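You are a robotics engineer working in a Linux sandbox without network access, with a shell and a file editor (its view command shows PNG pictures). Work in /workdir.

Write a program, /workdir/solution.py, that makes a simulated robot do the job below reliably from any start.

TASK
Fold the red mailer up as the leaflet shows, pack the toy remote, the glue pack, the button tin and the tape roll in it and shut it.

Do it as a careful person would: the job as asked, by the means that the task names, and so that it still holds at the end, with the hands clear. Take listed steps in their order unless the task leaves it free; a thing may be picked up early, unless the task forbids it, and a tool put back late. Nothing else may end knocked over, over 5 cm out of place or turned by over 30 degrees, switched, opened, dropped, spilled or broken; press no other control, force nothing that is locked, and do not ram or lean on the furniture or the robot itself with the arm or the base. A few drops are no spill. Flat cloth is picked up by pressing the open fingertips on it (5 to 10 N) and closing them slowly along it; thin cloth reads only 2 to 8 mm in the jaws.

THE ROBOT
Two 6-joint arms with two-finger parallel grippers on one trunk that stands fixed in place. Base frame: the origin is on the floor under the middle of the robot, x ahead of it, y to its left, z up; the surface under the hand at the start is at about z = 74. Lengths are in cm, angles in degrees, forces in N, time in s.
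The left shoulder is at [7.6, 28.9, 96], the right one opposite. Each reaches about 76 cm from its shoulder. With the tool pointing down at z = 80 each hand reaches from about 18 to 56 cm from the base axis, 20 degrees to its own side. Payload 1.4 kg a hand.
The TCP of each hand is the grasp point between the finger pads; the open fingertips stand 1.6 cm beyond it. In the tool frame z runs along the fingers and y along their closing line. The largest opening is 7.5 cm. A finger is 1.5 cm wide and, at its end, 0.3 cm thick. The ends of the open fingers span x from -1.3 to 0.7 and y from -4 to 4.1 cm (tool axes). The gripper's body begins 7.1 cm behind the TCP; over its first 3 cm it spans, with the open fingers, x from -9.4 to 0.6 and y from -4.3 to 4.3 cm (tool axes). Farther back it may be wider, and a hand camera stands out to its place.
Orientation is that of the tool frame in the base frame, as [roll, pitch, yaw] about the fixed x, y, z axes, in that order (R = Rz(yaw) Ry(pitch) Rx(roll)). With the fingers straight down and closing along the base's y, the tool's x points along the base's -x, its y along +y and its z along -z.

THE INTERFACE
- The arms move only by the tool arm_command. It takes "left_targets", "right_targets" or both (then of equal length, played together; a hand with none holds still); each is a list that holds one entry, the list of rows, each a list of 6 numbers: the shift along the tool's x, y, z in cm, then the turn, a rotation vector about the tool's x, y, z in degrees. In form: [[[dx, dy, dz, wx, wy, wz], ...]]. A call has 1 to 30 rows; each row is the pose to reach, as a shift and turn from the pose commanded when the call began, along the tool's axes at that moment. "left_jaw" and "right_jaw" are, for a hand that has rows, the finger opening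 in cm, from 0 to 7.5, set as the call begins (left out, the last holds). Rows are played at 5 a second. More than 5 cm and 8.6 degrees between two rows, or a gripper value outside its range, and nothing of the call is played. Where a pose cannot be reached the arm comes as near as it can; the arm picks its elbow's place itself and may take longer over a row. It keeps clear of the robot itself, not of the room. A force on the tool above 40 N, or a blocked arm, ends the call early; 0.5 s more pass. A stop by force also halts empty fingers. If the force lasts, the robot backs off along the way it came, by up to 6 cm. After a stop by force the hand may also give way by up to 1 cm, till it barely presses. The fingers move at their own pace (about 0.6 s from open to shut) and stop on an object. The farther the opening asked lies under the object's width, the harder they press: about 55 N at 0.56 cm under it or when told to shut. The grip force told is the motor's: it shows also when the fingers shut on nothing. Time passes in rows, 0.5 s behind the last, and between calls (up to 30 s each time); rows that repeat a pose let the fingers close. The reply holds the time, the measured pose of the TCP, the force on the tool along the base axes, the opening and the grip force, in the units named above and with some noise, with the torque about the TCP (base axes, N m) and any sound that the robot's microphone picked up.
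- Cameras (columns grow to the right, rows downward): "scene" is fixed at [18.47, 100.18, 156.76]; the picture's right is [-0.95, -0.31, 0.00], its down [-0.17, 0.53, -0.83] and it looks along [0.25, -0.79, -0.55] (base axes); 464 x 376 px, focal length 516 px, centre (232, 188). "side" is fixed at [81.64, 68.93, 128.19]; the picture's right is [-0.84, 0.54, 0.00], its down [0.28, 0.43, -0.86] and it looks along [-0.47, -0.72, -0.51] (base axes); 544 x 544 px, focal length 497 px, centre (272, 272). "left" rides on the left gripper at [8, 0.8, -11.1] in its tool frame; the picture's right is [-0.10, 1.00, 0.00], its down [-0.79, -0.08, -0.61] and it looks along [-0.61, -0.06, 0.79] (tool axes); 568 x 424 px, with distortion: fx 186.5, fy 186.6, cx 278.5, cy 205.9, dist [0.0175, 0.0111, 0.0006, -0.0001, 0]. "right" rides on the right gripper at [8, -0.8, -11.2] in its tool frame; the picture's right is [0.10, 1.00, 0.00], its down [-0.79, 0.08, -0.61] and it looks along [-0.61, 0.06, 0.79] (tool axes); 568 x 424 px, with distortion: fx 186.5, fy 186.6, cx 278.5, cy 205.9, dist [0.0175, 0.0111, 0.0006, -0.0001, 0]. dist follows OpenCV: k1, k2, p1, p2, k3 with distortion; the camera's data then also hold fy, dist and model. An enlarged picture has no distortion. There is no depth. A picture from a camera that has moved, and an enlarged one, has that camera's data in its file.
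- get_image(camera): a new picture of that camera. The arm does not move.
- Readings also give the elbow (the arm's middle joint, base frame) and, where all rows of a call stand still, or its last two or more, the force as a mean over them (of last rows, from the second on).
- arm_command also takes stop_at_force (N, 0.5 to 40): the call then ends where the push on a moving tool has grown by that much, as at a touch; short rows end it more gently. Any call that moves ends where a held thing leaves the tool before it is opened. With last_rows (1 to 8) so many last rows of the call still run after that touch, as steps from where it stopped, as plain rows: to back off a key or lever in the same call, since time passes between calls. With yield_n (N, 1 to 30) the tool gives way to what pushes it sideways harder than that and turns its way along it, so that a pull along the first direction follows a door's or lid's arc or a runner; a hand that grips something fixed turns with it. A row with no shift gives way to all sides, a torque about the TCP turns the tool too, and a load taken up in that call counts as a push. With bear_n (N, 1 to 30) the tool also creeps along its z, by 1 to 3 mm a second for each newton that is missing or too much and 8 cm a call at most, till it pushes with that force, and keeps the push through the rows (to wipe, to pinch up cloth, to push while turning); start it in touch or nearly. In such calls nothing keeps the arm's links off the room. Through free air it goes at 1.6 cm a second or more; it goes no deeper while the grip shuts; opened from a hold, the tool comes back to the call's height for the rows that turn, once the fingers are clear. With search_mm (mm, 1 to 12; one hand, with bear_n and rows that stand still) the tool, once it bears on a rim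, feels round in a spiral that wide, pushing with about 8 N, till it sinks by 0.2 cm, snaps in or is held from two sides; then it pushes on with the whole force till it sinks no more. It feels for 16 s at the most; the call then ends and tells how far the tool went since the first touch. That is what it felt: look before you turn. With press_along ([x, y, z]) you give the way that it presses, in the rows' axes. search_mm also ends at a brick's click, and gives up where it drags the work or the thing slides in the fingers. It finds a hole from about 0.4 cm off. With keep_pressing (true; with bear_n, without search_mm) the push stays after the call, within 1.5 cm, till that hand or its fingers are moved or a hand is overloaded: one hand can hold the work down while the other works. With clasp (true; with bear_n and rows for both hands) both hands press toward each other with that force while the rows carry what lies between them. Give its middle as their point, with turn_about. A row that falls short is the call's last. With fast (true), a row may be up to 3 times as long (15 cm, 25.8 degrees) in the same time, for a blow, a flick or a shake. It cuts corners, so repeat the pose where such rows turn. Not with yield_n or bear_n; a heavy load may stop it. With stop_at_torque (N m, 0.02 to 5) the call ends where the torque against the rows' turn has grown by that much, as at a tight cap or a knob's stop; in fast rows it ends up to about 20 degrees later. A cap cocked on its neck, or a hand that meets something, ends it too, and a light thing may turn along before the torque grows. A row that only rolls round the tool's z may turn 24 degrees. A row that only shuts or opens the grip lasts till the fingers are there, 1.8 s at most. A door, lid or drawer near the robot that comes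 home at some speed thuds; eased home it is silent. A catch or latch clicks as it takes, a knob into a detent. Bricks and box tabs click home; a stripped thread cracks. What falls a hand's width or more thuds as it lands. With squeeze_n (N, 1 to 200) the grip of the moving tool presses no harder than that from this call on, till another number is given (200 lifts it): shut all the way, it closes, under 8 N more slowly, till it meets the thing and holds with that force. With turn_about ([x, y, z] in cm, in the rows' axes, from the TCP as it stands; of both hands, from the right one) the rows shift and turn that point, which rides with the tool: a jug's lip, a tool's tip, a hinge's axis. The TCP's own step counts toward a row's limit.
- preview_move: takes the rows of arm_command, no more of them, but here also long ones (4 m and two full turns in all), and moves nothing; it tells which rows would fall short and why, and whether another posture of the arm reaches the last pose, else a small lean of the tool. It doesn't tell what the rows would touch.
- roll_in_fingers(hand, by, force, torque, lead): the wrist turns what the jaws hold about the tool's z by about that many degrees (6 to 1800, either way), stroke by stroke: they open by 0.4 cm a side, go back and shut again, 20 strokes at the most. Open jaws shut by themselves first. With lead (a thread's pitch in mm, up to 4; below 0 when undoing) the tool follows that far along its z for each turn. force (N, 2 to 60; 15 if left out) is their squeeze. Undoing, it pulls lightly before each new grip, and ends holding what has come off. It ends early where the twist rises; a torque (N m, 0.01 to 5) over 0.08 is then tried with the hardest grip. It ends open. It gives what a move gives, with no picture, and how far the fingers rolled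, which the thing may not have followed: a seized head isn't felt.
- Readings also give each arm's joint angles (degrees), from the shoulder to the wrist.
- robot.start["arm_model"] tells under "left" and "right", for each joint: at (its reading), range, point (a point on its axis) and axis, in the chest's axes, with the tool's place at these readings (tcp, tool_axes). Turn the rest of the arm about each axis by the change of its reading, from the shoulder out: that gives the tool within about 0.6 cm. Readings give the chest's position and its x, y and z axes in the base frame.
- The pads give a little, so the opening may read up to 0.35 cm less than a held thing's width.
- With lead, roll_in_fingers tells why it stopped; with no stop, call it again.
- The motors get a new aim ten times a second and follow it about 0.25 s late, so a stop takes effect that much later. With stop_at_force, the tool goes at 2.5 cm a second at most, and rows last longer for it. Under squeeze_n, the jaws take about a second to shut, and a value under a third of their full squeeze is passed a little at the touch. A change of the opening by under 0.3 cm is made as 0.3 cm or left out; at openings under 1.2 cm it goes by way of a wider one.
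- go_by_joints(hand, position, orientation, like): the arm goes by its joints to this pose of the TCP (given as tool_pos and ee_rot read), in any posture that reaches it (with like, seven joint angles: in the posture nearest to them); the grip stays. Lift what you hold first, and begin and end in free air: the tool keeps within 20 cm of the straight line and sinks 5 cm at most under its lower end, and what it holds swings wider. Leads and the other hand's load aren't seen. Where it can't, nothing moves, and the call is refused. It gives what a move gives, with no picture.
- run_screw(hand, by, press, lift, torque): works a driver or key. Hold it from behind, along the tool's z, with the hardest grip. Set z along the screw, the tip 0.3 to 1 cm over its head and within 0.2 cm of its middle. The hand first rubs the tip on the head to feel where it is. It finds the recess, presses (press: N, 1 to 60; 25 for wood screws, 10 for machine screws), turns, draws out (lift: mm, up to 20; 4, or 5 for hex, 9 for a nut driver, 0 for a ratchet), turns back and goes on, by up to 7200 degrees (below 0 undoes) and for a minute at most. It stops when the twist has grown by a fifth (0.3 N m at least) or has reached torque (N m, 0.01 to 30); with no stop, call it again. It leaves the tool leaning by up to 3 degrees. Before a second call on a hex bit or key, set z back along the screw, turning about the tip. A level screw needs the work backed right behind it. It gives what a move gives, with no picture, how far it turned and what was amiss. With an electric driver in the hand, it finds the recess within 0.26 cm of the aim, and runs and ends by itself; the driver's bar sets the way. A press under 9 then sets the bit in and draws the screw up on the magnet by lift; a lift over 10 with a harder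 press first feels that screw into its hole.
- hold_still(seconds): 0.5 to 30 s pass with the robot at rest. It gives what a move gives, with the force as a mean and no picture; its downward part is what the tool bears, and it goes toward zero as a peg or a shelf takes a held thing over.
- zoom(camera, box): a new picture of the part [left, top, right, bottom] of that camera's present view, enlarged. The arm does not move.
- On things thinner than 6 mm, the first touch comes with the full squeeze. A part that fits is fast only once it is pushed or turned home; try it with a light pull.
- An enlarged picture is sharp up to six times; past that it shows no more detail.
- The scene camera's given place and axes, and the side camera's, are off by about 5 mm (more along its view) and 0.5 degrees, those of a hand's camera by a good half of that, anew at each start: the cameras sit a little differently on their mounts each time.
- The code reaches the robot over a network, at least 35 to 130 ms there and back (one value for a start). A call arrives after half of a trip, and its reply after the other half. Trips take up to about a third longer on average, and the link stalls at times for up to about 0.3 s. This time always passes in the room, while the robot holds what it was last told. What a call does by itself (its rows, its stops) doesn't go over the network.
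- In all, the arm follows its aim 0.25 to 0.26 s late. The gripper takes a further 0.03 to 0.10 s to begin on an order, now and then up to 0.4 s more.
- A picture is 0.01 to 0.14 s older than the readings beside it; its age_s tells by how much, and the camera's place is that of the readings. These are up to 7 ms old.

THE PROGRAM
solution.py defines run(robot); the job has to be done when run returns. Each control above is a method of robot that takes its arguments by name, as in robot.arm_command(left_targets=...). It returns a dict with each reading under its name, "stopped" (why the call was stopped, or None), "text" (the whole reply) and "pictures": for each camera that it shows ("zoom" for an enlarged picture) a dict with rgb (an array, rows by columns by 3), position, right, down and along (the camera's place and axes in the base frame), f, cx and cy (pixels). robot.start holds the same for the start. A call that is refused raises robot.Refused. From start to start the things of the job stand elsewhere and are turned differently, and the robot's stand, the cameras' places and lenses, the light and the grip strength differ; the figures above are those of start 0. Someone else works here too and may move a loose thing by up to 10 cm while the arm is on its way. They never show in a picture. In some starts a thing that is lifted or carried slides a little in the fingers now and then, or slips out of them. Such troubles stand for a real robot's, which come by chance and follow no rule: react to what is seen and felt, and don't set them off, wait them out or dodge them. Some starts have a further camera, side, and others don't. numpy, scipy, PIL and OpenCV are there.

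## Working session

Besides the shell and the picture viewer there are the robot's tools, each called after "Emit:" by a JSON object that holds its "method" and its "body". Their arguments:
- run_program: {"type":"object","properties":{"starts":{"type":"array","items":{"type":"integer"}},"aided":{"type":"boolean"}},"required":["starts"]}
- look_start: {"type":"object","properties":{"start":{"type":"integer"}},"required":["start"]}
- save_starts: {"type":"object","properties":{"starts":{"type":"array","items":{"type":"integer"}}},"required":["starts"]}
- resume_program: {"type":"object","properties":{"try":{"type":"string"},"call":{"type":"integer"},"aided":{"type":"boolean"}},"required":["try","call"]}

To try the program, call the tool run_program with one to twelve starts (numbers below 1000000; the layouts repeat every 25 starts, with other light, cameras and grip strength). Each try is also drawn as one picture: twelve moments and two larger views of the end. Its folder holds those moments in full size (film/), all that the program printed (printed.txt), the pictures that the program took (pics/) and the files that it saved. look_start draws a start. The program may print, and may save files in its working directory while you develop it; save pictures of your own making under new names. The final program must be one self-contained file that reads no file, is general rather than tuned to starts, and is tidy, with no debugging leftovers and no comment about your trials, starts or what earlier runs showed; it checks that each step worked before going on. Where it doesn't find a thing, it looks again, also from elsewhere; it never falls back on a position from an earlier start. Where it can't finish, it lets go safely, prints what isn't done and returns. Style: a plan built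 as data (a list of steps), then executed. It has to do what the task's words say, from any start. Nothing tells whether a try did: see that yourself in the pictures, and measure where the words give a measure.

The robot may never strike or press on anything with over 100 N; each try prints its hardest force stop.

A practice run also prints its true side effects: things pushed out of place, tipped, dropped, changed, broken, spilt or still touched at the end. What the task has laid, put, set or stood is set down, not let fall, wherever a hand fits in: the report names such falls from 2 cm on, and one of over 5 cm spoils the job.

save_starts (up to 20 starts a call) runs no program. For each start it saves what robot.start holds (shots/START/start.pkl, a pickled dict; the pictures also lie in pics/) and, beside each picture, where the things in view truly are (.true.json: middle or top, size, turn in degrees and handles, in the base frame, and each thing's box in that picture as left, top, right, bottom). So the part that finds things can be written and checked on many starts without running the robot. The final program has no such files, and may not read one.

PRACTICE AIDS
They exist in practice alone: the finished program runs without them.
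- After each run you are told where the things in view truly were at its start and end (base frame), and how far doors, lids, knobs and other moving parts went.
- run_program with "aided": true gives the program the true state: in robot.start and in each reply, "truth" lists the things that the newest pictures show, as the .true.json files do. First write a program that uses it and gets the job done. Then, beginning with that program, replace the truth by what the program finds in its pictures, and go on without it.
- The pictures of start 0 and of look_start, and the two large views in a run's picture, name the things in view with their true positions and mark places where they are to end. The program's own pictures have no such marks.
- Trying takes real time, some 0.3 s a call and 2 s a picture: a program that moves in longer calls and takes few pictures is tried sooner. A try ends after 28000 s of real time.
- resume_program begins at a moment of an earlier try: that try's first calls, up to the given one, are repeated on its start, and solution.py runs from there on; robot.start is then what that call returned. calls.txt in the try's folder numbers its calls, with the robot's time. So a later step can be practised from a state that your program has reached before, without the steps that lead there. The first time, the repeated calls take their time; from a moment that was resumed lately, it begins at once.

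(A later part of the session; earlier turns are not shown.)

```bash
cd /workdir; cat src/d_eye.py src/e_job.py
```

```text
# ---------------------------------------------------------------- seeing the mailer

def trace_rim(step=0.6):
    """Points along the outlines of all panels, the panel of each, and whether it lies clear of the corners."""
    points, owners, straight = [], [], []
    for owner, (_, _, _, outline) in enumerate(PANELS.values()):
        for a, b in zip(outline, np.roll(outline, -1, 0)):
            count = max(1, round(np.linalg.norm(b - a) / step))
            points += [a + (b - a) * i / count for i in range(count)]
            owners += [owner] * count
            straight += [i > 0 for i in range(count)]
    return np.array(points), np.array(owners), np.array(straight)


RIM, OWNER, STRAIGHT = trace_rim()
PANEL_STARTS = np.flatnonzero(np.diff(OWNER)) + 1


def rim_points(place, angles, eye):
    """The outline points of a mailer, on those faces of its panels that are turned to the eye."""
    T = np.array(list(panel_poses(place, angles).values()))[OWNER]
    lift = CARD * (((eye - T[:, :3, 3]) * T[:, :3, 2]).sum(1) > 0)
    return T[:, :3, 3] + T[:, :3, 0] * RIM[:, :1] + T[:, :3, 1] * RIM[:, 1:] + T[:, :3, 2] * lift[:, None]


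def sample(image, pixels, outside=0):
    """Values of an image at an array of pixel positions with two or three axes."""
    grid = np.clip(pixels - 0.5, -9, 9999).astype(np.float32).reshape(len(pixels), -1, 2)
    values = cv2.remap(image, grid[..., 0], grid[..., 1], cv2.INTER_LINEAR, borderValue=outside)
    return values.reshape(pixels.shape[:-1] + image.shape[2:])


class View:
    """A picture freed of its distortion, the place of its camera, and where it shows red card."""

    def __init__(self, camera, picture, place):
        self.camera, self.place, rgb = camera, place, picture['rgb']
        self.focal, self.centre = np.array([picture['f'], picture.get('fy', picture['f'])]), np.array([picture['cx'], picture['cy']])
        if np.any(picture.get('dist', 0)):
            lens = np.eye(3)
            lens[[0, 1], [0, 1]], lens[:2, 2] = self.focal, self.centre - 0.5
            rgb = cv2.undistort(rgb, lens, np.asarray(picture['dist'], float))
        self.colour = cv2.GaussianBlur(rgb.astype(np.float32), (0, 0), 0.7)
        red, green, blue = self.colour.transpose(2, 0, 1)
        self.redness = red - 2 * green + blue
        self.card = ramp(np.minimum(self.redness, 1.3 * (red - blue)) / (red + 15), 0.17, 0.37)
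        brightest = self.colour.max(2)
        tinted = (brightest - self.colour.min(2)) / (brightest + 15)
        robot = np.maximum(ramp(brightest / np.percentile(brightest, 80) + tinted, 0.82, 0.62), (camera == 'scene') * ramp(tinted, 0.24, 0.14))
        self.clear = ((1 - robot) * (1 - self.card)).astype(np.float32)
        self.evidence = cv2.resize(self.card - self.clear, None, fx=0.5, fy=0.5, interpolation=cv2.INTER_AREA)

    def project(self, points, place=None):
        """Pixel positions of points, and the size (cm) of a pixel there."""
        seen = at(inv(self.place if place is None else place), points)
        depth = np.maximum(seen[..., 2], 1)
        return self.centre + self.focal * seen[..., :2] / depth[..., None], depth / self.focal[0]

    def on_plane(self, pixels, height):
        """The points of a level plane that these pixels show."""
        rays = np.insert((np.asarray(pixels) - self.centre) / self.focal, 2, 1, -1) @ self.place[:3, :3].T
        return self.place[:3, 3] + rays * (height - self.place[2, 3]) / np.minimum(rays[..., 2:], -0.02)

    def silhouette(self, pixels, scale=1):
        mask = np.zeros((self.card if scale == 1 else self.evidence).shape, np.uint8)
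        for outline in np.split(np.round((pixels * scale - 0.5) * 8).astype(np.int32), PANEL_STARTS):
            cv2.fillPoly(mask, [outline], 1, shift=3)
        return mask

    def overlap(self, points, place=None):
        """The area (cm2) of red card that a mailer would cover in the picture, less that of other things."""
        pixels, sizes = self.project(points, place)
        return cv2.sumElems(self.evidence * self.silhouette(pixels, 0.5))[0] * 4 * self.project(points.mean(0))[1] ** 2

    def edges(self, points, place, reach):
        """The outline points on the silhouette that have an edge of card within reach (cm); also how many could have one."""
        pixels, sizes = self.project(points, place)
        along = np.roll(pixels, -1, 0) - np.roll(pixels, 1, 0)
        along[PANEL_STARTS - 1], along[-1] = (pixels - np.roll(pixels, 1, 0))[PANEL_STARTS - 1], pixels[-1] - pixels[-2]
        normals = along[:, ::-1] * (1, -1) / (np.linalg.norm(along, axis=1)[:, None] + 1e-9)
        mask = self.silhouette(pixels).astype(np.float32)
        outward = sample(mask, pixels - 3 * normals, np.nan) - sample(mask, pixels + 3 * normals, np.nan)
        index = np.flatnonzero(STRAIGHT & (abs(outward) > 0.9) & (sizes * self.focal[0] > 4))
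        if not len(index):
            return index, np.zeros((0, 2)), np.zeros((0, 2)), index
        pixels, normals = pixels[index], normals[index] * np.sign(outward[index, None])
        span = math.ceil(np.clip(reach / np.median(sizes[index]), 2, 25))
        offsets = np.arange(-span - 3, span + 3.1, 0.5)
        line = pixels[:, None] + offsets[:, None] * normals[:, None]
        redness, card, clear = (sample(image, line) for image in (self.redness, self.card, self.clear))
        fall = redness[:, 4:-8] - redness[:, 8:-4]
        score = fall * (card[:, :-12] > 0.6) * (clear[:, 12:] > 0.5) * np.exp(-0.5 * (offsets[6:-6] / span) ** 2)
        rows, best = np.arange(len(index)), np.clip(score.argmax(1), 1, score.shape[1] - 2)
        before, peak, after = (fall[rows, best + k] for k in (-1, 0, 1))
        offset = offsets[best + 6] + 0.25 * np.clip((before - after) / np.minimum(before - 2 * peak + after, -1e-3), -2, 2)
        found = score[rows, best] > 6
        unhidden = np.minimum(*(card + clear)[:, [2 * span, 2 * span + 12]].T) > 0.5
        return index[found], (pixels + offset[:, None] * normals)[found], normals[found], index[found | unhidden]

    def misfit(self, points, place, match):
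        """How far (cm) the outline lies from the edges that were found for it."""
        index, targets, normals, _ = match
        pixels, sizes = self.project(points[index], place)
        return ((pixels - targets) * normals).sum(1) * sizes


def climb(score, x, steps, rounds=4):
    """Pattern search for the highest score, halving the steps in each round."""
    x, best = np.array(x, float), score(x)
    for moves in np.diag(steps) / 2.0 ** np.arange(rounds)[:, None, None]:
        for _ in range(12):
            before = best
            for move in moves[moves.any(1)]:
                for trial in (x + move, x - move):
                    value = score(trial)
                    if value > best:
                        x, best = trial, value
                        break
            if best == before:
                break
    return x, best


def settle(views, scene, x, spread, reaches=(0.9, 0.5, 0.3)):
    """Fits x to the edges in the views; scene(x) gives for each view the outline points and the camera's place.

    Returns x, the edges' information about it, and the share of the unhidden outline that lies on an edge."""
    guess = np.array(x, float)
    for reach in reaches:
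        matches = [view.edges(*seen, reach) for view, seen in zip(views, scene(x))]

        def misfits(x):
            return np.concatenate([view.misfit(*seen, match) for view, seen, match in zip(views, scene(x), matches)])

        fit = least_squares(lambda x: np.append(np.arcsinh(misfits(x) / (0.25 * reach)) / 2, (x - guess) / spread), x, max_nfev=6)
        x = fit.x
    slopes = fit.jac[:-len(x)]
    return x, slopes.T @ slopes, (abs(misfits(x)) < 0.25).sum() / (sum(len(match[3]) for match in matches) + 10)


def shifted(place, x):
    return place @ pose([x[0], x[1], 0], rot(Z, x[2]))


def fit_mailer(views, place, angles, loose=(), unknown=(), rough=0.5):
    """Finds the mailer near a place, with the angles of its loose panels, of which the unknown ones may be far off.

    Also tells how well the outline agrees with the pictures."""
    free = [*unknown, *(name for name in loose if name not in unknown)]

    def shape(x):
        turned = {name: np.clip(angles.get(name, 0) + turn, *RANGES.get(name, (-20, 175))) for name, turn in zip(free, x[3:])}
        return shifted(place, x), {**angles, **turned}

    def scene(x):
        return [(rim_points(*shape(x), view.place[:3, 3]), None) for view in views]

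    def score(x):
        points = rim_points(*shape(x), at(place, (0, 0, 99)))
        return sum(view.overlap(points) for view in views) - 0.05 * abs(x[3:]).sum()

    steps = [rough, rough, 3 * rough] + [16 * (name in unknown) for name in free]
    x, best = climb(score, np.zeros(len(steps)), steps, 3 if rough < 1 else 5)
    for leap in np.eye(len(x))[3:3 + len(unknown)]:
        other = max((x + turn * leap for turn in range(-112, 49, 16)), key=score)
        if score(other) > best + 5:
            x, best = climb(score, other, steps, 3 if rough < 1 else 5)
    x, _, agreement = settle(views, scene, x, np.array([1, 1, 3] + [4] * len(free)))
    return *shape(x), agreement


def find_blank(views):
    """The rough place of the flat blank, wherever it lies on the table."""
    cell = 0.8
    xs, ys = np.arange(-15, 105, cell), np.arange(-75, 75, cell)
    ground = np.stack([*np.meshgrid(xs, ys, indexing='ij'), np.full((len(xs), len(ys)), TABLE + CARD)], -1)
    plan = sum(sample(view.card - view.clear, view.project(ground)[0]) for view in views)
    half, best = 40, (-np.inf,)
    for yaw in range(0, 360, 4):
        stencil = np.zeros((2 * half + 1, 2 * half + 1), np.float32)
        for outline in np.split(RIM @ rot(Z, yaw)[:2, :2].T, PANEL_STARTS):
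            cv2.fillPoly(stencil, [np.round(outline[:, ::-1] / cell + half).astype(np.int32)], 1)
        scores = cv2.matchTemplate(plan, stencil, cv2.TM_CCORR)
        i, j = np.unravel_index(scores.argmax(), scores.shape)
        best = max(best, (scores[i, j], xs[i + half], ys[j + half], yaw))
    return on_table(*best[1:])


def sight(view, blank):
    """The place of a camera as seen from the flat blank, the matrix that weighs departures from it, and the agreement."""
    points = rim_points(blank, {}, view.place[:3, 3])
    x, _ = climb(lambda x: view.overlap(points, view.place @ nudge(x)), np.zeros(6), [0, 0, 2, *[500 / view.focal[0]] * 2, 3])
    x, information, agreement = settle([view], lambda x: [(points, view.place @ nudge(x))], x, np.array([2, 2, 2, 3, 3, 3]), (1.4, 0.9, 0.5, 0.3))
    doubt = np.linalg.inv(information + 1e-6 * np.eye(6)) + np.diag([0.05, 0.05, 0.05, 0.15, 0.15, 0.15]) ** 2
    return inv(blank) @ view.place @ nudge(x), np.linalg.inv(np.linalg.cholesky(doubt)), agreement

# ---------------------------------------------------------------- the job's state

OTHER = {'left': 'right', 'right': 'left'}
CAMERAS = ('scene', *SIDES)


class Job(Rig):
    """The robot, and what it knows of the mailer, the table and the goods."""

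    def __init__(self, robot):
        super().__init__(robot)
        self.scene_picture, self.scene_errors = robot.start['pictures']['scene'], np.zeros(6)
        self.place = self.home = on_table(39, 0, -90)         # the mailer's frame, and where it is best worked on
        self.angles, self.loose = {}, set()                   # the folds, and those that are not fixed
        self.room = None                                      # how far each spot of the table is from anything else
        self.holder, self.grip = None, {}                     # the hand that holds the front wall, and where
        self.packed, self.carrier = {}, None                  # the goods in the tray, and the hand that carries one
        self.clicks_before = {}                               # the clicks heard before each side wall was begun
        self.settled = False                                  # whether the mailer has been brought to its place

    def target(self, side, point, spin=0, tilt=0, pitch=0, tip=TIP, push=(0, 0, 0), moment=(0, 0, 0)):
        """A hand's pose and push, given in the mailer's frame for the right hand and mirrored for the left.

        The hand points down with its camera to the front, is spun about itself, tilted outward and pitched to the front."""
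        turn = rot(X, pitch) @ rot(Y, tilt) @ rot(Z, spin)
        return self.aimed(side, point, turn @ -Z, turn @ -Y, tip, push, moment)

    def aimed(self, side, point, z, x, tip=TIP, push=(0, 0, 0), moment=(0, 0, 0)):
        """As target, with the tool's z and x axes given."""
        sign = self.arms[side].sign
        mirror, tip = np.array([sign, 1, 1]), np.multiply(tip, (1, sign, 1))
        R, force = aim(z * mirror, x * mirror), push * mirror
        moment = moment * mirror * sign + np.cross(R @ (tip - TIP), force)
        return self.place @ pose(point * mirror - R @ tip, R), np.append(self.place[:3, :3] @ force, self.place[:3, :3] @ moment)

    def parked(self, side):
        """Beside the mailer, with a good view of it."""
        return self.target(side, (24, -2, 14), 0, 15, 10)

    def park(self, *sides):
        self.move({side: self.parked(side) for side in sides})

    def view(self, camera, picture=None):
        picture = picture or self.call('get_image', camera=camera)['pictures'][camera]
        if camera == 'scene':
            return View(camera, picture, camera_pose(picture) @ nudge(self.scene_errors))
        arm = self.arms[camera]
        tool = camera_pose(picture) @ inv(arm.mount)
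        return View(camera, picture, arm.now() @ inv(arm.read) @ tool @ nudge(arm.errors[12:18]) @ arm.mount)

    def scene_view(self):
        """The scene camera's picture of the mailer and its surroundings, enlarged."""
        whole = self.view('scene', self.scene_picture)
        pixels, sizes = whole.project(rim_points(self.place, self.angles, whole.place[:3, 3]))
        margin, size = 8 / sizes.mean(), np.array(whole.card.shape[::-1])
        low, high = np.clip(pixels.min(0) - margin, 0, size - 40), np.clip(pixels.max(0) + margin, 40, size)
        picture = self.call('zoom', camera='scene', box=[int(value) for value in (*low, *high)])['pictures']['zoom']
        turn = camera_pose(self.scene_picture)
        return View('scene', picture, turn @ nudge(self.scene_errors) @ inv(turn) @ camera_pose(picture))

    def views(self):
        return [self.scene_view(), *map(self.view, SIDES)]

    def locate(self, *unknown):
        """Looks where the mailer is and how its loose panels stand; the unknown ones may have turned far."""
        self.loose |= set(unknown) & set(MIDDLE_PANELS) - {'floor'}
        views, fits = self.views(), []
        for rough in (0.5, 4):
            fits.append(fit_mailer(views, self.place, self.angles, sorted(self.loose), unknown, rough))
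            place, angles, agreement = max(fits, key=lambda fit: fit[2])
            if agreement > 0.6:
                break
        need(agreement > 0.45, 'the mailer is not seen as expected')
        self.place, self.angles = place, angles
        need(not self.settled or near(place, self.home, 4.5, 12), 'the mailer has been moved')

    def measure(self, name, bent):
        """The angle of a panel while the mailer is bent to about these angles."""
        return fit_mailer(self.views(), self.place, {**self.angles, **bent}, sorted(self.loose), [name])[1][name]

    def tell_apart(self, *shapes):
        """Looks which of these sets of angles the mailer has."""
        views = self.views()

        def likeness(angles):
            points = [rim_points(np.eye(4), angles, at(inv(self.place), view.place[:3, 3])) for view in views]
            return climb(lambda x: sum(view.overlap(at(shifted(self.place, x), rim)) for view, rim in zip(views, points)),
                         np.zeros(3), [0.8, 0.8, 2], 2)[1]

        self.angles = max(({**self.angles, **shape} for shape in shapes), key=likeness)


# ---------------------------------------------------------------- getting ready

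LOOKOUTS = [((22, -2, 16), 0, 10, 15), ((14, 6, 8), 0, 32, 0), ((13, -7, 7), 0, 34, -6), ((13, -2, 9), -35, 8, 8),
            ((12, 1, 12), 0, 12, 50), ((12, -4, 9), 40, 5, 20), ((11, -8, 8), 90, 38, 28), ((10, -3, 8), 90, 38, -18),
            ((10, 3, 17), 90, 26, 45), ((30, 2, 16), 45, 0, 20), ((24, -2, 14), 0, 15, 10)]
CELL = 0.5
GROUND = np.stack([*np.meshgrid(np.arange(10, 90, CELL), np.arange(-70, 70, CELL), indexing='ij'), np.full((160, 280), TABLE)], -1)


def calibrate(job, sightings):
    """Fits the blank's place and the errors of the arms and cameras to the sightings; returns their misfits."""
    arm_spread = np.r_[[2] * 6, 0.01, 0.05, 0.1, 0.5, 1, 0.01, [0.3] * 6, [0.15] * 3, [0.2] * 3]
    spread = np.r_[3, 3, 5, 0.5, 0.5, 0.9, 0.5, 0.5, 0.5, 0.4, 0.4, 0.4, 1, 1.5, 0.3, arm_spread, arm_spread]

    def unpack(z):
        shift, scene, trunk, *arms = np.split(z * spread, [3, 9, 15, 39])
        return shifted(job.place, shift), scene, {side: USUAL_ERRORS + own + np.r_[np.zeros(18), trunk] for side, own in zip(SIDES, arms)}

    def misfits(z):
        blank, scene, errors = unpack(z)
        for camera, given, q, seen, weights in sightings:
            if camera == 'scene':
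                place = given @ nudge(scene)
            else:
                arm = job.arms[camera]
                place = arm.true_pose(q, errors[camera]) @ given @ nudge(errors[camera][12:18]) @ arm.mount
            off = inv(blank @ seen) @ place
            yield weights @ np.append(off[:3, 3], rotvec(off[:3, :3]))

    z = least_squares(lambda z: np.concatenate([*misfits(z), z]), np.zeros(len(spread)), loss='soft_l1', f_scale=2, max_nfev=15).x
    sizes = [np.linalg.norm(misfit) for misfit in misfits(z)]
    job.place, job.scene_errors, errors = unpack(z)
    for side, arm in job.arms.items():
        arm.errors = errors[side]
        arm.goal = arm.now()
    return sizes


def map_room(job, views):
    """For each spot of the table, its distance from the table's edge and from all things but the blank."""
    wood, other = np.zeros((2, *GROUND.shape[:2]), np.float32)
    for view in views:
        pixels, sizes = view.project(GROUND)
        weight = sample(view.clear, pixels) * (sizes * view.focal[0] > 4) / np.maximum(sizes, 0.2)
        tint = np.diff(np.log(sample(view.colour, pixels) + 5), axis=2)
        usual = np.median(tint[(weight > 2) & (np.linalg.norm(GROUND - job.place[:3, 3], axis=2) < 28)], axis=0)
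        like = np.linalg.norm(tint - usual, axis=2) < 0.16
        wood += weight * like
        other += weight * ~like
    free = (wood > np.maximum(other, 1)).astype(np.uint8)
    cells = (rim_points(job.place, {}, 99 * Z)[:, 1::-1] - GROUND[0, 0, 1::-1]) / CELL
    for outline in np.split(np.round(cells).astype(np.int32), PANEL_STARTS):
        cv2.polylines(cv2.fillPoly(free, [outline], 1), [outline], True, 1, 3)
    x, y = GROUND[..., 0], GROUND[..., 1]
    votes = np.sign(wood - other) * (x < 42) * (abs(y) < 35)
    edge, slope = max(((edge, slope) for edge in np.arange(12, 42, CELL / 2) for slope in np.arange(-0.1, 0.101, 0.01)),
                      key=lambda line: votes[x > line[0] + line[1] * y].sum())
    job.room = cv2.distanceTransform(cv2.medianBlur(free, 5) * (x > edge + slope * y), cv2.DIST_L2, 5) * CELL


def room_at(job, points):
    return sample(job.room, (points[:, 1::-1] - GROUND[0, 0, 1::-1]) / CELL + 0.5)


def survey(job):
    """Looks at the flat blank from many sides, which shows both where it lies and where the hands truly are."""
    sightings, views = [], []
    for number, lookout in enumerate(LOOKOUTS):
        blank, job.place = job.place, on_table(39, 0, -90)
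        job.move({side: job.target(side, *lookout) for side in SIDES}, dict.fromkeys(SIDES, 0), hold=1)
        pictures = {camera: job.call('get_image', camera=camera)['pictures'][camera] for camera in (SIDES if number else CAMERAS)}
        seen = [job.view(camera, picture) for camera, picture in pictures.items()]
        job.place = blank if number else find_blank(seen)
        for view in seen:
            place, weights, agreement = sight(view, job.place)
            given, arm = camera_pose(pictures[view.camera]), job.arms.get(view.camera)
            if agreement > 0.7:
                given = inv(arm.forward(arm.q)[0]) @ given @ inv(arm.mount) if arm else given
                sightings.append((view.camera, given, arm and arm.q, place, weights))
                views.append((view, place))
        if number == 0:
            need(len(sightings) > 1, 'the blank is not found')
            calibrate(job, sightings)
    misfits = calibrate(job, sightings)
    need(len(sightings) > 1.5 * len(LOOKOUTS) and np.percentile(misfits, 85) < 6, 'the pictures of the blank disagree')
    for view, place in views:
        view.place = job.place @ place
    map_room(job, [view for view, _ in views])


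def best_place(job):
    """The place, square before the robot, where both hands reach all of the blank and it has most room."""
    points = np.array([(u, v, 1.5) for u, v in RIM[::2] if v > -5.6] + [(s * 24, v, 1.5) for s in (-1, 1) for v in (-2, 0, 2)])

    def cost(x, y, yaw):
        crowding = np.maximum(0, points[:, 2] - room_at(job, at(on_table(x, y, yaw), points)))
        return (x - 39) ** 2 + 0.2 * y ** 2 + 0.3 * (yaw + 91.5) ** 2 + 30 * crowding.max() ** 2 + (crowding ** 2).sum()

    places = [(x, y, yaw) for x in np.arange(37.5, 43, 0.5) for y in range(-6, 7) for yaw in (-94, -92, -90, -88)
              if abs(y) + 1.7 * abs(x - 39.2) < 6.6]
    return on_table(*min(places, key=lambda place: cost(*place)))


def square_up(job):
    """Slides the blank with a fingertip of each hand to where it is worked on."""
    job.home, job.settled, pull = best_place(job), False, 3.6
    job.locate()
    for _ in range(6):
        if near(job.place, job.home, 0.6, 2):
            break
        paths, slide, before = {}, job.home @ inv(job.place), job.place
        for side, arm in job.arms.items():
            v = np.clip(arm.sign * wrap(-90 - heading(job.place)) / 6, -4, 4)
            down, over = (job.target(side, (15, v, height), 0, 10, 5)[0] for height in (CARD, 5))
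            way = at(slide @ down, TIP) - at(down, TIP)
            press, drag = np.r_[-7 * Z, 0, 0, 0], np.r_[-7 * Z + pull * unit(way), 0, 0, 0]
            paths[side] = [over, down, (down, press), (down, drag), (slide @ down, drag), (slide @ down, press), slide @ down, slide @ over]
        job.move({side: path[0] for side, path in paths.items()}, dict.fromkeys(SIDES, 0))
        job.move({side: path[1:] for side, path in paths.items()}, step=1)
        job.place = job.home
        job.move({side: job.target(side, (17, 0, 11), 0, 12, 10) for side in SIDES})
        job.locate()
        start, end, goal = (at(place, [(-15, 0, 0), (15, 0, 0)]).ravel() for place in (before, job.place, job.home))
        pull = np.clip(pull + 0.6 * (goal - end) @ unit(goal - start), 1.5, 5.5)
    need(near(job.place, job.home, 1.5, 5), 'the blank does not slide')
    job.settled = True
```

```bash
cd /workdir; cat src/f_fold.py
```

```text
# ---------------------------------------------------------------- folding the tray
# Panels and points are named as for the right hand.

SIDE_WALL = {'front ear': 90, 'back ear': 90, 'outer': 90, 'top': 82, 'inner': 98}
SPRUNG_WALL = {'outer': 50, 'top': 47, 'inner': 62}


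def panel(name, **angles):
    """The pose of a panel in the mailer's frame at these angles of the folds."""
    def full(name):
        return name if name in MIDDLE_PANELS else 'right ' + name.replace('_', ' ')

    return panel_poses(np.eye(4), {full(key): angle for key, angle in angles.items()})[full(name)]


def spring(angle):
    """The moment (N cm) that holds a long crease when it is first bent to this angle."""
    return min(0.55 * angle + 5, 1.1 * angle)


def withdrawn(target, distance):
    return target[0] @ pose(-distance * Z)


def pinch(job, side, target, what, **options):
    """Shuts the fingers on one layer of card."""
    job.move({side: target}, {side: 0}, hold=3, **options)
    need(0.1 < job.arms[side].width < 0.9, f'the {side} hand missed the {what}')


def on_floor(job, side, height=CARD, force=0, brace=(0, 0)):
    """The shut fingers on the floor panel, braced against the other hand's push."""
    return job.target(side, (-1, -3.5, height), 0, 38, -8, push=(-brace[0], -brace[1], -force))


def pin_floor(job, side):
    if job.holder != 'floor':
        job.move({side: [on_floor(job, side, 9), on_floor(job, side, 1.5)]}, {side: 0})
        job.move({side: [on_floor(job, side), on_floor(job, side, force=20)]}, step=1)
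        job.holder = 'floor'


def overhangs(job):
    """Whether the front wall reaches over the table's edge, where a finger gets under it as it lies."""
    return not room_at(job, at(job.place, [(u, -9.2, 0) for u in (-5, 0, 5)])).any()


def lift_ear(job, side):
    """Catches the cut edge of the front ear with one fingertip and bends the ear up, so that a finger fits under it."""
    helper, ear, opening, edge, length = OTHER[side], side + ' front ear', 4.5, 15.35, 4.85

    def finger(u, z, inward=0, down=0):
        return job.target(side, (u, -7.4, z), 0, 15, -3, (0, -opening / 2, 1.6), (-inward, 0, -down))

    def arc(angle, force):
        return finger(edge - length + length * cos(angle), length * sin(angle), force * cos(angle), force * sin(angle) / 2)

    def pinned(brace=0):
        return on_floor(job, helper, force=20, brace=(brace, 0))

    if job.angles.get('front', 0) > 10 or overhangs(job):
        return
    job.move({side: finger(edge + 3, 8)}, {side: opening})
    pin_floor(job, helper)
    for force in (4, 3.5, 4.5, 3, 5, 4):
        job.locate()
        job.move({side: finger(edge + 1.2, 1)})
        job.move({side: [finger(edge + 0.85, 0), finger(edge + 0.75, 0, 0, 1.5), finger(edge, 0, 2, 1.5), finger(edge, 0, force, 1.5),
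                         finger(edge, 0, force, 1)], helper: [pinned()] * 3 + [pinned(force / 2)]}, step=0.4, hold=1)
        job.move({side: [arc(angle, force) for angle in (1, 2.5, 5, 9, 14, 20, 26, 32)]}, hold=1)
        lifted = job.measure(ear, {ear: 16}) > 22
        job.move({side: [arc(28, 0.5 * force), arc(26, 0), finger(edge + 1.5, 2.5), finger(edge + 3, 6)],
                  helper: [pinned(force / 3), pinned()]}, step=0.8)
        if lifted:
            job.angles[ear] = 10
            return
    raise Failed('the ear stays flat')


def lift_front(job, side):
    """Pinches the lifted ear and bends the front wall up by it, so that a finger fits under the wall."""
    ear = side + ' front ear'

    def scoop(u, z, force=0):
        return job.target(side, (u, -8.2, z), 0, 36, -5, (0, -1.3, 1.6), (-force, 0, -force))

    def held(wall, angle, share=0):
        T, moment = panel('front_ear', front=wall, front_ear=angle), share * spring(wall) / 2
        return job.aimed(side, at(T, (12.7, -8.2, CARD / 2)), T[:3, :3] @ -X, T[:3, :3] @ -Y,
                         push=moment / 2.8 * np.array([0, sin(wall), cos(wall)]), moment=-moment * X)

    if job.angles.get('front', 0) > 10 or overhangs(job):
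        return
    pin_floor(job, OTHER[side])
    job.move({side: [scoop(18.5, 6), scoop(16.9, 1.8)]}, {side: 2.6})
    job.move({side: [scoop(16.6, 1.5), scoop(16.2, 0.2), scoop(15.6, 0.2, 1), scoop(14.9, 0.2, 1)]}, step=0.4)
    job.move({side: [scoop(14.2, 0.7), held(0, 50)]}, step=0.6)
    pinch(job, side, held(0, 50), 'ear')
    job.move({side: [held(wall, 50 + wall / 2.2, 1) for wall in np.linspace(0, 35, 7)]}, hold=3)
    job.move({side: [held(25, 55, 0.5), held(15, 45), held(15, 35)]})
    job.move({side: [held(15, 35)] * 2 + [withdrawn(held(15, 35), 4), job.target(side, (16, -9, 8), 45, 36, 15)]}, {side: 2.6})
    job.angles.update({'front': 15, ear: 33})
    job.locate('front')
    need(job.angles['front'] > 8, 'the front wall stays flat')


def on_wall(job, side, angle=89, press=0, moment=0, up=0, brace=(0, 0)):
    """The hand that holds the front wall at an angle, and with it presses the mailer on the table."""
    (u, tilt, radius), tipped = job.grip[side], job.angles.get('floor', 0)
    point = at(panel('front', floor=tipped, front=angle), (u, -5.4 - radius, CARD / 2)) + up * Z
    return job.target(side, point, 90, tilt, 90 - angle - tipped, (0.6, 0, 1.6), (-brace[0], brace[1], -press), (-moment, 0, 0))


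def scoop_front(job, side):
    """Gets one finger under the front wall, lifts it and shuts on it."""
    helper, pitch = OTHER[side], 30

    def finger(v, z, opening, push=(0, 0), u=5.5):
        return job.target(side, (u, v, z), 90, 44, pitch, (0.6, opening / 2, 1.6), (0, *push))

    def under(angle, opening, depth, share=1):
        across, along = share * 0.75 * spring(angle) / 5.75, share * np.interp(angle, (20, 45), (2.2, 0))
        return finger(-5.4 - 5.75 * cos(angle) + depth * sin(pitch), 5.75 * sin(angle) - depth * cos(pitch), opening,
                      (across * sin(angle) + along * cos(angle), across * cos(angle) - along * sin(angle)))

    while pitch > 22 and not job.arms[side].reaches(finger(-12.2, 2.2, 4)[0]):
        pitch -= 2
    pin_floor(job, helper)
    job.move({side: [finger(-10.5, 8, 4, u=12), finger(-11.5, 6, 4), finger(-12.2, 3, 4)]}, {side: 4})
    for _ in range(3):
        angle = job.angles.get('front', 0)
        depth, opening = (2.55, 2.8) if angle > 27 else (2.2, 5.5) if overhangs(job) else ((5.75 * sin(angle) - 0.5) / cos(pitch), 4)
        edge, low = -5.4 - 5.75 * cos(angle), min(0.5, 5.75 * sin(angle) - depth * cos(pitch))
        job.move({side: [finger(edge - 1.2, 2.2, opening), finger(edge - 0.9, low, opening), under(angle, opening, depth, 0)]},
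                 {side: opening}, step=0.7)
        job.move({side: [under(lifted, opening, depth) for lifted in np.linspace(angle + 3, 60 if angle > 27 else 68, 6)],
                  helper: on_floor(job, helper, force=20, brace=(0, 3))}, step=0.6, hold=3)
        if angle > 27:
            break
        path = [under(lowered, opening, depth, share) for lowered, share in ((45, 0.6), (30, 0.2), (24, 0))]
        job.move({side: path + [finger(-12, 2.2, opening)], helper: on_floor(job, helper, force=20)}, step=0.7)
        job.angles['front'] = 36
        job.locate('front')
    job.grip[side] = (5.5, 44, 3.2)
    pinch(job, side, on_wall(job, side, 60, 3, 35), 'front wall', step=0.6)
    job.move({helper: [on_floor(job, helper), on_floor(job, helper, 11), job.parked(helper)], side: on_wall(job, side, 60, 8, 35)})
    job.holder = side


def stand_front(job, side):
    """Bends the front wall well past upright, so that it springs back to stand by itself."""
    if job.angles.get('front', 0) < 55:
        scoop_front(job, side)
    else:
        hold_wall(job, side)
    top = max(angle for angle in range(90, 146) if angle == 90 or job.arms[side].reaches(on_wall(job, side, angle)[0]))
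    job.move({side: [on_wall(job, side, angle, 12, spring(angle) + 12 * 3.2 * cos(angle)) for angle in np.linspace(70, top, 6)]})
    job.wait(12)
    job.move({side: [on_wall(job, side, angle, 8, 1.3 * (angle - 84)) for angle in (top - 16, 105, 85)]})
    job.move({side: on_wall(job, side, 85)}, {side: 2.5}, hold=2)
    job.angles.update({'front': 83, side + ' front ear': 3})
    job.locate('front')
    need(job.angles['front'] > 72, 'the front wall does not stand')
    job.move({side: on_wall(job, side, 85)}, hold=1)
    pinch(job, side, on_wall(job, side, 85), 'front wall')
    job.move({side: on_wall(job, side, 88, 8)})
    job.angles['front'] = 88


def hold_wall(job, side, press=8, moment=0):
    """Has this hand hold the front wall, and the other one let go of it."""
    if job.holder != side:
        job.grip[side], angle = (7, 38, 3.2), job.angles['front']
        job.move({side: [on_wall(job, side, angle, up=9), on_wall(job, side, angle, up=4)]}, {side: 3})
        job.move({side: on_wall(job, side, angle)}, step=1.5)
        pinch(job, side, on_wall(job, side, angle), 'front wall')
        release_wall(job)
    job.angles['floor'] = 0
    job.move({side: on_wall(job, side, 89, press, moment)})
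    job.holder, job.angles['front'] = side, 89


def release_wall(job):
    side, job.holder = job.holder, None
    if side in SIDES:
        job.move({side: on_wall(job, side)})
        job.move({side: [on_wall(job, side)] * 2 + [on_wall(job, side, up=5), on_wall(job, side, up=9),
                                                    job.target(side, (16, -6, 14), 70, 30, 8), job.parked(side)]}, {side: 3})


def fold_front_ear(job, side):
    """Pinches the front ear and bends it far enough to spring back square."""
    ear = side + ' front ear'

    def held(angle, height=2.3, moment=0):
        T = panel('front_ear', front=88, front_ear=angle)
        return job.aimed(side, at(T, (14.3, -5.4 - height, CARD / 2)), T[:3, :3] @ (0.2, 1, 0), T[:3, :3] @ -X, moment=moment * Z)

    hold_wall(job, OTHER[side])
    job.locate(ear)
    start = job.angles[ear] + 11
    job.move({side: held(start, 11)}, {side: 4.5})
    job.move({side: held(start)}, step=2)
    pinch(job, side, held(start), 'front ear')
    job.move({side: [held(angle, moment=angle / 18) for angle in np.linspace(start, 157, 9)]}, turn=8, hold=5)
    kept = job.arms[side].width > 0.1
    job.move({side: [held(angle) for angle in np.linspace(157, 88, 5)]}, turn=8)
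    job.move({side: [held(88), held(88), held(88, 11), job.target(side, (18, 1, 12), 0, 25, 5)]}, {side: 3.5})
    job.angles[ear] = 86 if kept else 45
    job.locate()
    need(kept, 'the front ear slipped out of the fingers')


def fold_back_ear(job, side):
    """While the other hand lifts the blank, slips the shut fingers under the back ear; then turns the ear over."""
    helper, ear = OTHER[side], side + ' back ear'

    def under(angle, radius=3.4):
        force = min(angle, 150) / 60
        return job.target(side, at(panel('back_ear', back_ear=angle), (10.5 + radius, 7.4, -CARD)), 0, np.interp(angle, (15, 120), (40, 5)), 8,
                          push=(-force * sin(angle), 0, force * cos(angle)))

    hold_wall(job, helper)
    job.move({side: [job.target(side, (17.5, 7.4, 11), 0, 30, 8), job.target(side, (17.5, 7.4, 2), 0, 40, 8)],
              helper: [on_wall(job, helper, 86), on_wall(job, helper, 84, up=3)]}, {side: 0})
    job.move({side: [job.target(side, (16.8, 7.4, 0.7), 0, 40, 8), under(15)]}, step=0.8)
    job.move({helper: [on_wall(job, helper, 84), on_wall(job, helper, 92, 10, 15)]}, step=1)
    job.move({side: [under(angle) for angle in np.linspace(15, 163, 11)]}, step=1, turn=4, hold=5)
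    job.move({side: [under(140), under(115), under(90), under(75), under(75, 9)]}, step=1.5)
    job.park(side)
    job.angles.update({ear: 87, 'front': 91})
    job.locate()
    need(job.measure(ear, {}) > 40, 'the back ear springs back too far')


def on_strip(job, side, u, z, tilt, outward=0, down=0):
    """The fingers at the middle of the strip that makes the side wall."""
    return job.target(side, (u, -0.5, z), 0, tilt, np.interp(u, (14, 19), (33, 0)), push=(outward, 0, -down))


def loosen_strip(job, side):
    """While the other hand lifts the blank, gets under the side strip and bends it up, so that its end stays off the table."""
    helper, outer = OTHER[side], side + ' outer'

    def path(*rows):
        return [on_strip(job, side, *row) for row in rows]

    hold_wall(job, helper)
    job.move({side: path((24.5, 11, 40), (24.5, 2, 40)), helper: [on_wall(job, helper, 86), on_wall(job, helper, 84, up=4)]}, {side: 0})
    job.move({side: path((23.5, 1.2, 40), (21.3, 1.1, 40))}, step=0.8)
    job.move({helper: [on_wall(job, helper, 84), on_wall(job, helper, 90, 12, 10)]}, step=1)
    job.move({side: path((20.3, 3, 40, -0.3, -1), (19, 4.6, 40, -0.6, -1), (18.3, 5.3, 40, -0.8, -1))}, step=0.8, hold=2)
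    lifted = job.measure(outer, {'front': 90, outer: 18, side + ' top': 20, side + ' inner': 14}) > 2
    job.move({side: path((19, 4, 40), (20.5, 2.2, 40), (21.5, 1.1, 40), (24.5, 1.6, 40), (25, 9, 35))}, step=1.2)
    job.park(side)
    job.angles.update({outer: 8 * lifted, side + ' top': 4 * lifted})
    need(lifted, 'the side strip stays flat')


def recentre(job, side):
    """Carries the mailer by its front wall back to its place if it has crept away."""
    hold_wall(job, side)
    job.locate()
    for slack in (1, 2, 2):
        if not near(job.place, job.home, 0.7 * slack, 2 * slack):
            lifted = on_wall(job, side, 86, up=1.5)
            job.place = blend(job.place, job.home, 1.15)
            job.move({side: [lifted, on_wall(job, side, 86, up=1.5), on_wall(job, side, 86), on_wall(job, side, 89, 8)]}, step=0.6, turn=2)
            job.locate()


def on_back_ear(job, side, angle, pitch, press=0, moment=0, brace=0, out=0):
    """The hand that holds the back wall at an angle by its folded ear."""
    _, v, z = at(panel('back', back=angle), (0, 8.1, 2.65)) + out * np.array([0, -sin(pitch), cos(pitch)])
    return job.target(side, (10.5, v, z), 0, 0, pitch, push=(-brace, 0, -press), moment=(moment + press * (v - 5.4), 0, 0))


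def take_back_ear(job, side, angle, pitch):
    job.move({side: [on_back_ear(job, side, angle, pitch + 14, out=9), on_back_ear(job, side, angle, pitch + 4, out=4)]}, {side: 3})
    job.move({side: on_back_ear(job, side, angle, pitch)}, step=1.5)
    pinch(job, side, on_back_ear(job, side, angle, pitch), 'back ear')


def leave_back_ear(job, side, angle):
    path = [on_back_ear(job, side, angle, 43, out=out) for out in (0, 0, 5.5)]
    job.move({side: path + [job.target(side, (18.5, -2, 12), 0, 20, 22), job.parked(side)]}, {side: 3})


def turn_back(job, side, start, end, pitch):
    job.move({side: [on_back_ear(job, side, angle, pitch + angle - start, 8 + angle / 22, 0.6 * spring(angle))
                     for angle in np.linspace(start, end, 8)]}, hold=3)
    job.angles['back'] = end


def raise_back(job, side):
    """One hand turns the back wall half up by its ear, the other takes over and holds it upright."""
    helper, angle = OTHER[side], job.angles.get('back', 0)
    if angle > 78:
        return
    if angle < 35:
        hold_wall(job, helper)
        take_back_ear(job, side, angle, angle + 2)
        turn_back(job, side, angle, 41, angle + 2)
        release_wall(job)
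        job.loose |= {'lid', 'tuck'}
        job.locate('back')
        take_back_ear(job, helper, 41, -4)
        job.move({helper: on_back_ear(job, helper, 41, -4, 8, 17), side: on_back_ear(job, side, 41, 43)})
        leave_back_ear(job, side, 41)
        angle = 41
    else:
        hold_wall(job, side)
        job.locate('back')
        angle = job.angles['back']
        take_back_ear(job, helper, angle, angle - 45)
        job.move({helper: on_back_ear(job, helper, angle, angle - 45, 8, 5)})
        release_wall(job)
    job.holder = 'back'
    turn_back(job, helper, angle, 88, angle - 45)
    job.locate('back')
    need(job.angles['back'] > 78, 'the back wall is not upright')


def steadying(job, side, brace=0):
    """The hand that keeps the tray still while the other closes a side."""
    if job.holder == 'back':
        return on_back_ear(job, side, 88, 43, 12, 32, brace)
    return on_wall(job, side, 89, 12, 8, brace=(brace, 0))


def roll_strip(job, side):
    """Pushes the side strip up and rolls it over the ears with one finger; ends with a finger on each side of the wall."""
    helper = OTHER[side]

    def path(*rows):
        return [on_strip(job, side, *row) for row in rows]

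    if job.angles.get(side + ' outer', 0) < 30:
        job.move({side: path((25, 9, 35), (24.3, 2, 40), (23.4, 0.7, 40), (21.3, 0.7, 40)), helper: steadying(job, helper)},
                 {side: 0}, step=2)
        job.move({side: path((19.5, 3.8, 40, -0.5, -1), (16.6, 6.5, 35, -1.3, -0.9), (13.6, 7.8, 22, -1.5, -0.5), (11.2, 8.4, 8, -1.5)),
                  helper: steadying(job, helper, 1)}, step=0.8, turn=5)
        job.move({side: path((11, 8.4, 4, -1.5))}, {side: 3}, hold=2)
        job.move({side: path((10.3, 7.5, 4, -1.5, 2), (9.9, 6.5, 4, -1.5, 4), (9.9, 5.7, 4, -1.5, 8), (9.9, 5.3, 4, -1.5, 8),
                             (9.9, 4, 0, 0.5, 4))}, step=0.1)
    else:
        job.move({side: path((17, 12, 33), (13, 6.2, 33)), helper: steadying(job, helper)}, {side: 7.5}, step=2)
        job.move({side: path((9.5, 7, 36), (8, 7.3, 38, -1.5)), helper: steadying(job, helper, 1)}, step=0.8)
        job.move({side: path((10.1, 6.2, 42, -1.5))}, {side: 2.2}, step=0.8, hold=2)
        job.move({side: path((10, 5.4, 22, -1.5, 3), (10, 4.2, 0, -0.5, 4))}, step=0.1, turn=2)
    job.move({side: path((9.9, 2.2, 0, 1.5, 2.5))}, step=0.2, hold=2)


def on_side(job, side, z, down=0, u=10.45):
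    """The fingers on the doubled side wall."""
    return job.target(side, (u, -0.5, z), 0, 0, 33, push=(0, 0, -down))


def clicked(job, side):
    return job.clicks > job.clicks_before.setdefault(side, job.clicks)


def stroke_side(job, side):
    """Pinches the two layers of the side wall together and bears down; as the grip eases, it strokes the inner one into its slots.

    Returns how far out the wall was felt."""
    helper, arm = OTHER[side], job.arms[side]
    for ease in (0.08, 0.12, 0.05, 0.1):
        job.move({side: on_side(job, side, 2.6), helper: steadying(job, helper)}, {side: 0}, step=0.25, hold=8, squeeze_n=200)
        need(0.6 < arm.width < 1.3, 'the side wall does not close')
        u = arm.sign * at(inv(job.place) @ arm.now(), TIP)[0]
        job.move({side: [on_side(job, side, 2.6, 0, u), on_side(job, side, 2.4, 14, u)]}, hold=1)
        job.move({side: [on_side(job, side, 1.3, 14, u), on_side(job, side, 1.3, 0, u)]}, {side: arm.width + ease}, step=0.15)
        if not clicked(job, side):
            job.move({side: on_side(job, side, 1.3, 0, u)}, {side: 2.4}, hold=3)
            job.move({side: on_side(job, side, 1.3, 0, u)}, {side: 0}, hold=8, squeeze_n=2)
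        caught = clicked(job, side) or arm.width < 1.05
        job.move({side: on_side(job, side, 1.3, 0, u)}, {side: 3}, hold=2, squeeze_n=200)
        if caught:
            return u
    raise Failed('the tabs of the side wall do not catch')


def close_side(job, side):
    """Rolls the side wall in and presses it down until its tabs click into the floor."""
    closed, sprung = ({f'{side} {name}': angle for name, angle in shape.items()} for shape in (SIDE_WALL, SPRUNG_WALL))
    if job.holder != 'back':
        hold_wall(job, OTHER[side], 12, 8)
    for _ in range(3):
        if clicked(job, side):
            break
        if job.angles.get(side + ' outer', 0) > 30:
            job.tell_apart(closed, sprung)
            job.locate()
        if job.angles.get(side + ' outer', 0) < 80:
            roll_strip(job, side)
        else:
            job.move({side: [on_side(job, side, 10, 0, 15), on_side(job, side, 8.5), on_side(job, side, 2.6)]}, {side: 3}, step=1.5)
        job.angles.update(sprung)
        felt = stroke_side(job, side)
        job.move({side: on_side(job, side, 8.5, 0, felt)}, step=2)
        for shift, force in ((-0.15, 12), (-0.1, 18)):
            if not clicked(job, side):
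                job.move({side: on_side(job, side, 8.5, 0, felt + shift)}, {side: 0}, hold=2)
                job.move({side: [on_side(job, side, *row, felt + shift) for row in ((6.3, 0), (6.15, 4), (6.1, force))]}, step=0.7, hold=3)
                job.move({side: [on_side(job, side, z, 0, felt + shift) for z in (6.2, 9)]}, step=1)
        job.move({side: [job.target(side, (17, -3, 12), 0, 12, 25), job.parked(side)]})
    need(clicked(job, side), 'the tabs of the side wall did not click home')
    job.angles.update(closed, front=88, back=88)
    job.locate()


def leave_back(job, side):
    """This hand takes the front wall, and the other lets go of the back ear."""
    if job.holder == 'back':
        job.holder = None
        hold_wall(job, side, 12, 8)
        job.move({OTHER[side]: on_back_ear(job, OTHER[side], 88, 43)})
        leave_back_ear(job, OTHER[side], 88)
    job.locate()


def finish_tray(job):
    release_wall(job)
    job.angles.update(front=90, back=90)
    job.loose -= {'front', 'back'}
    job.locate()
```

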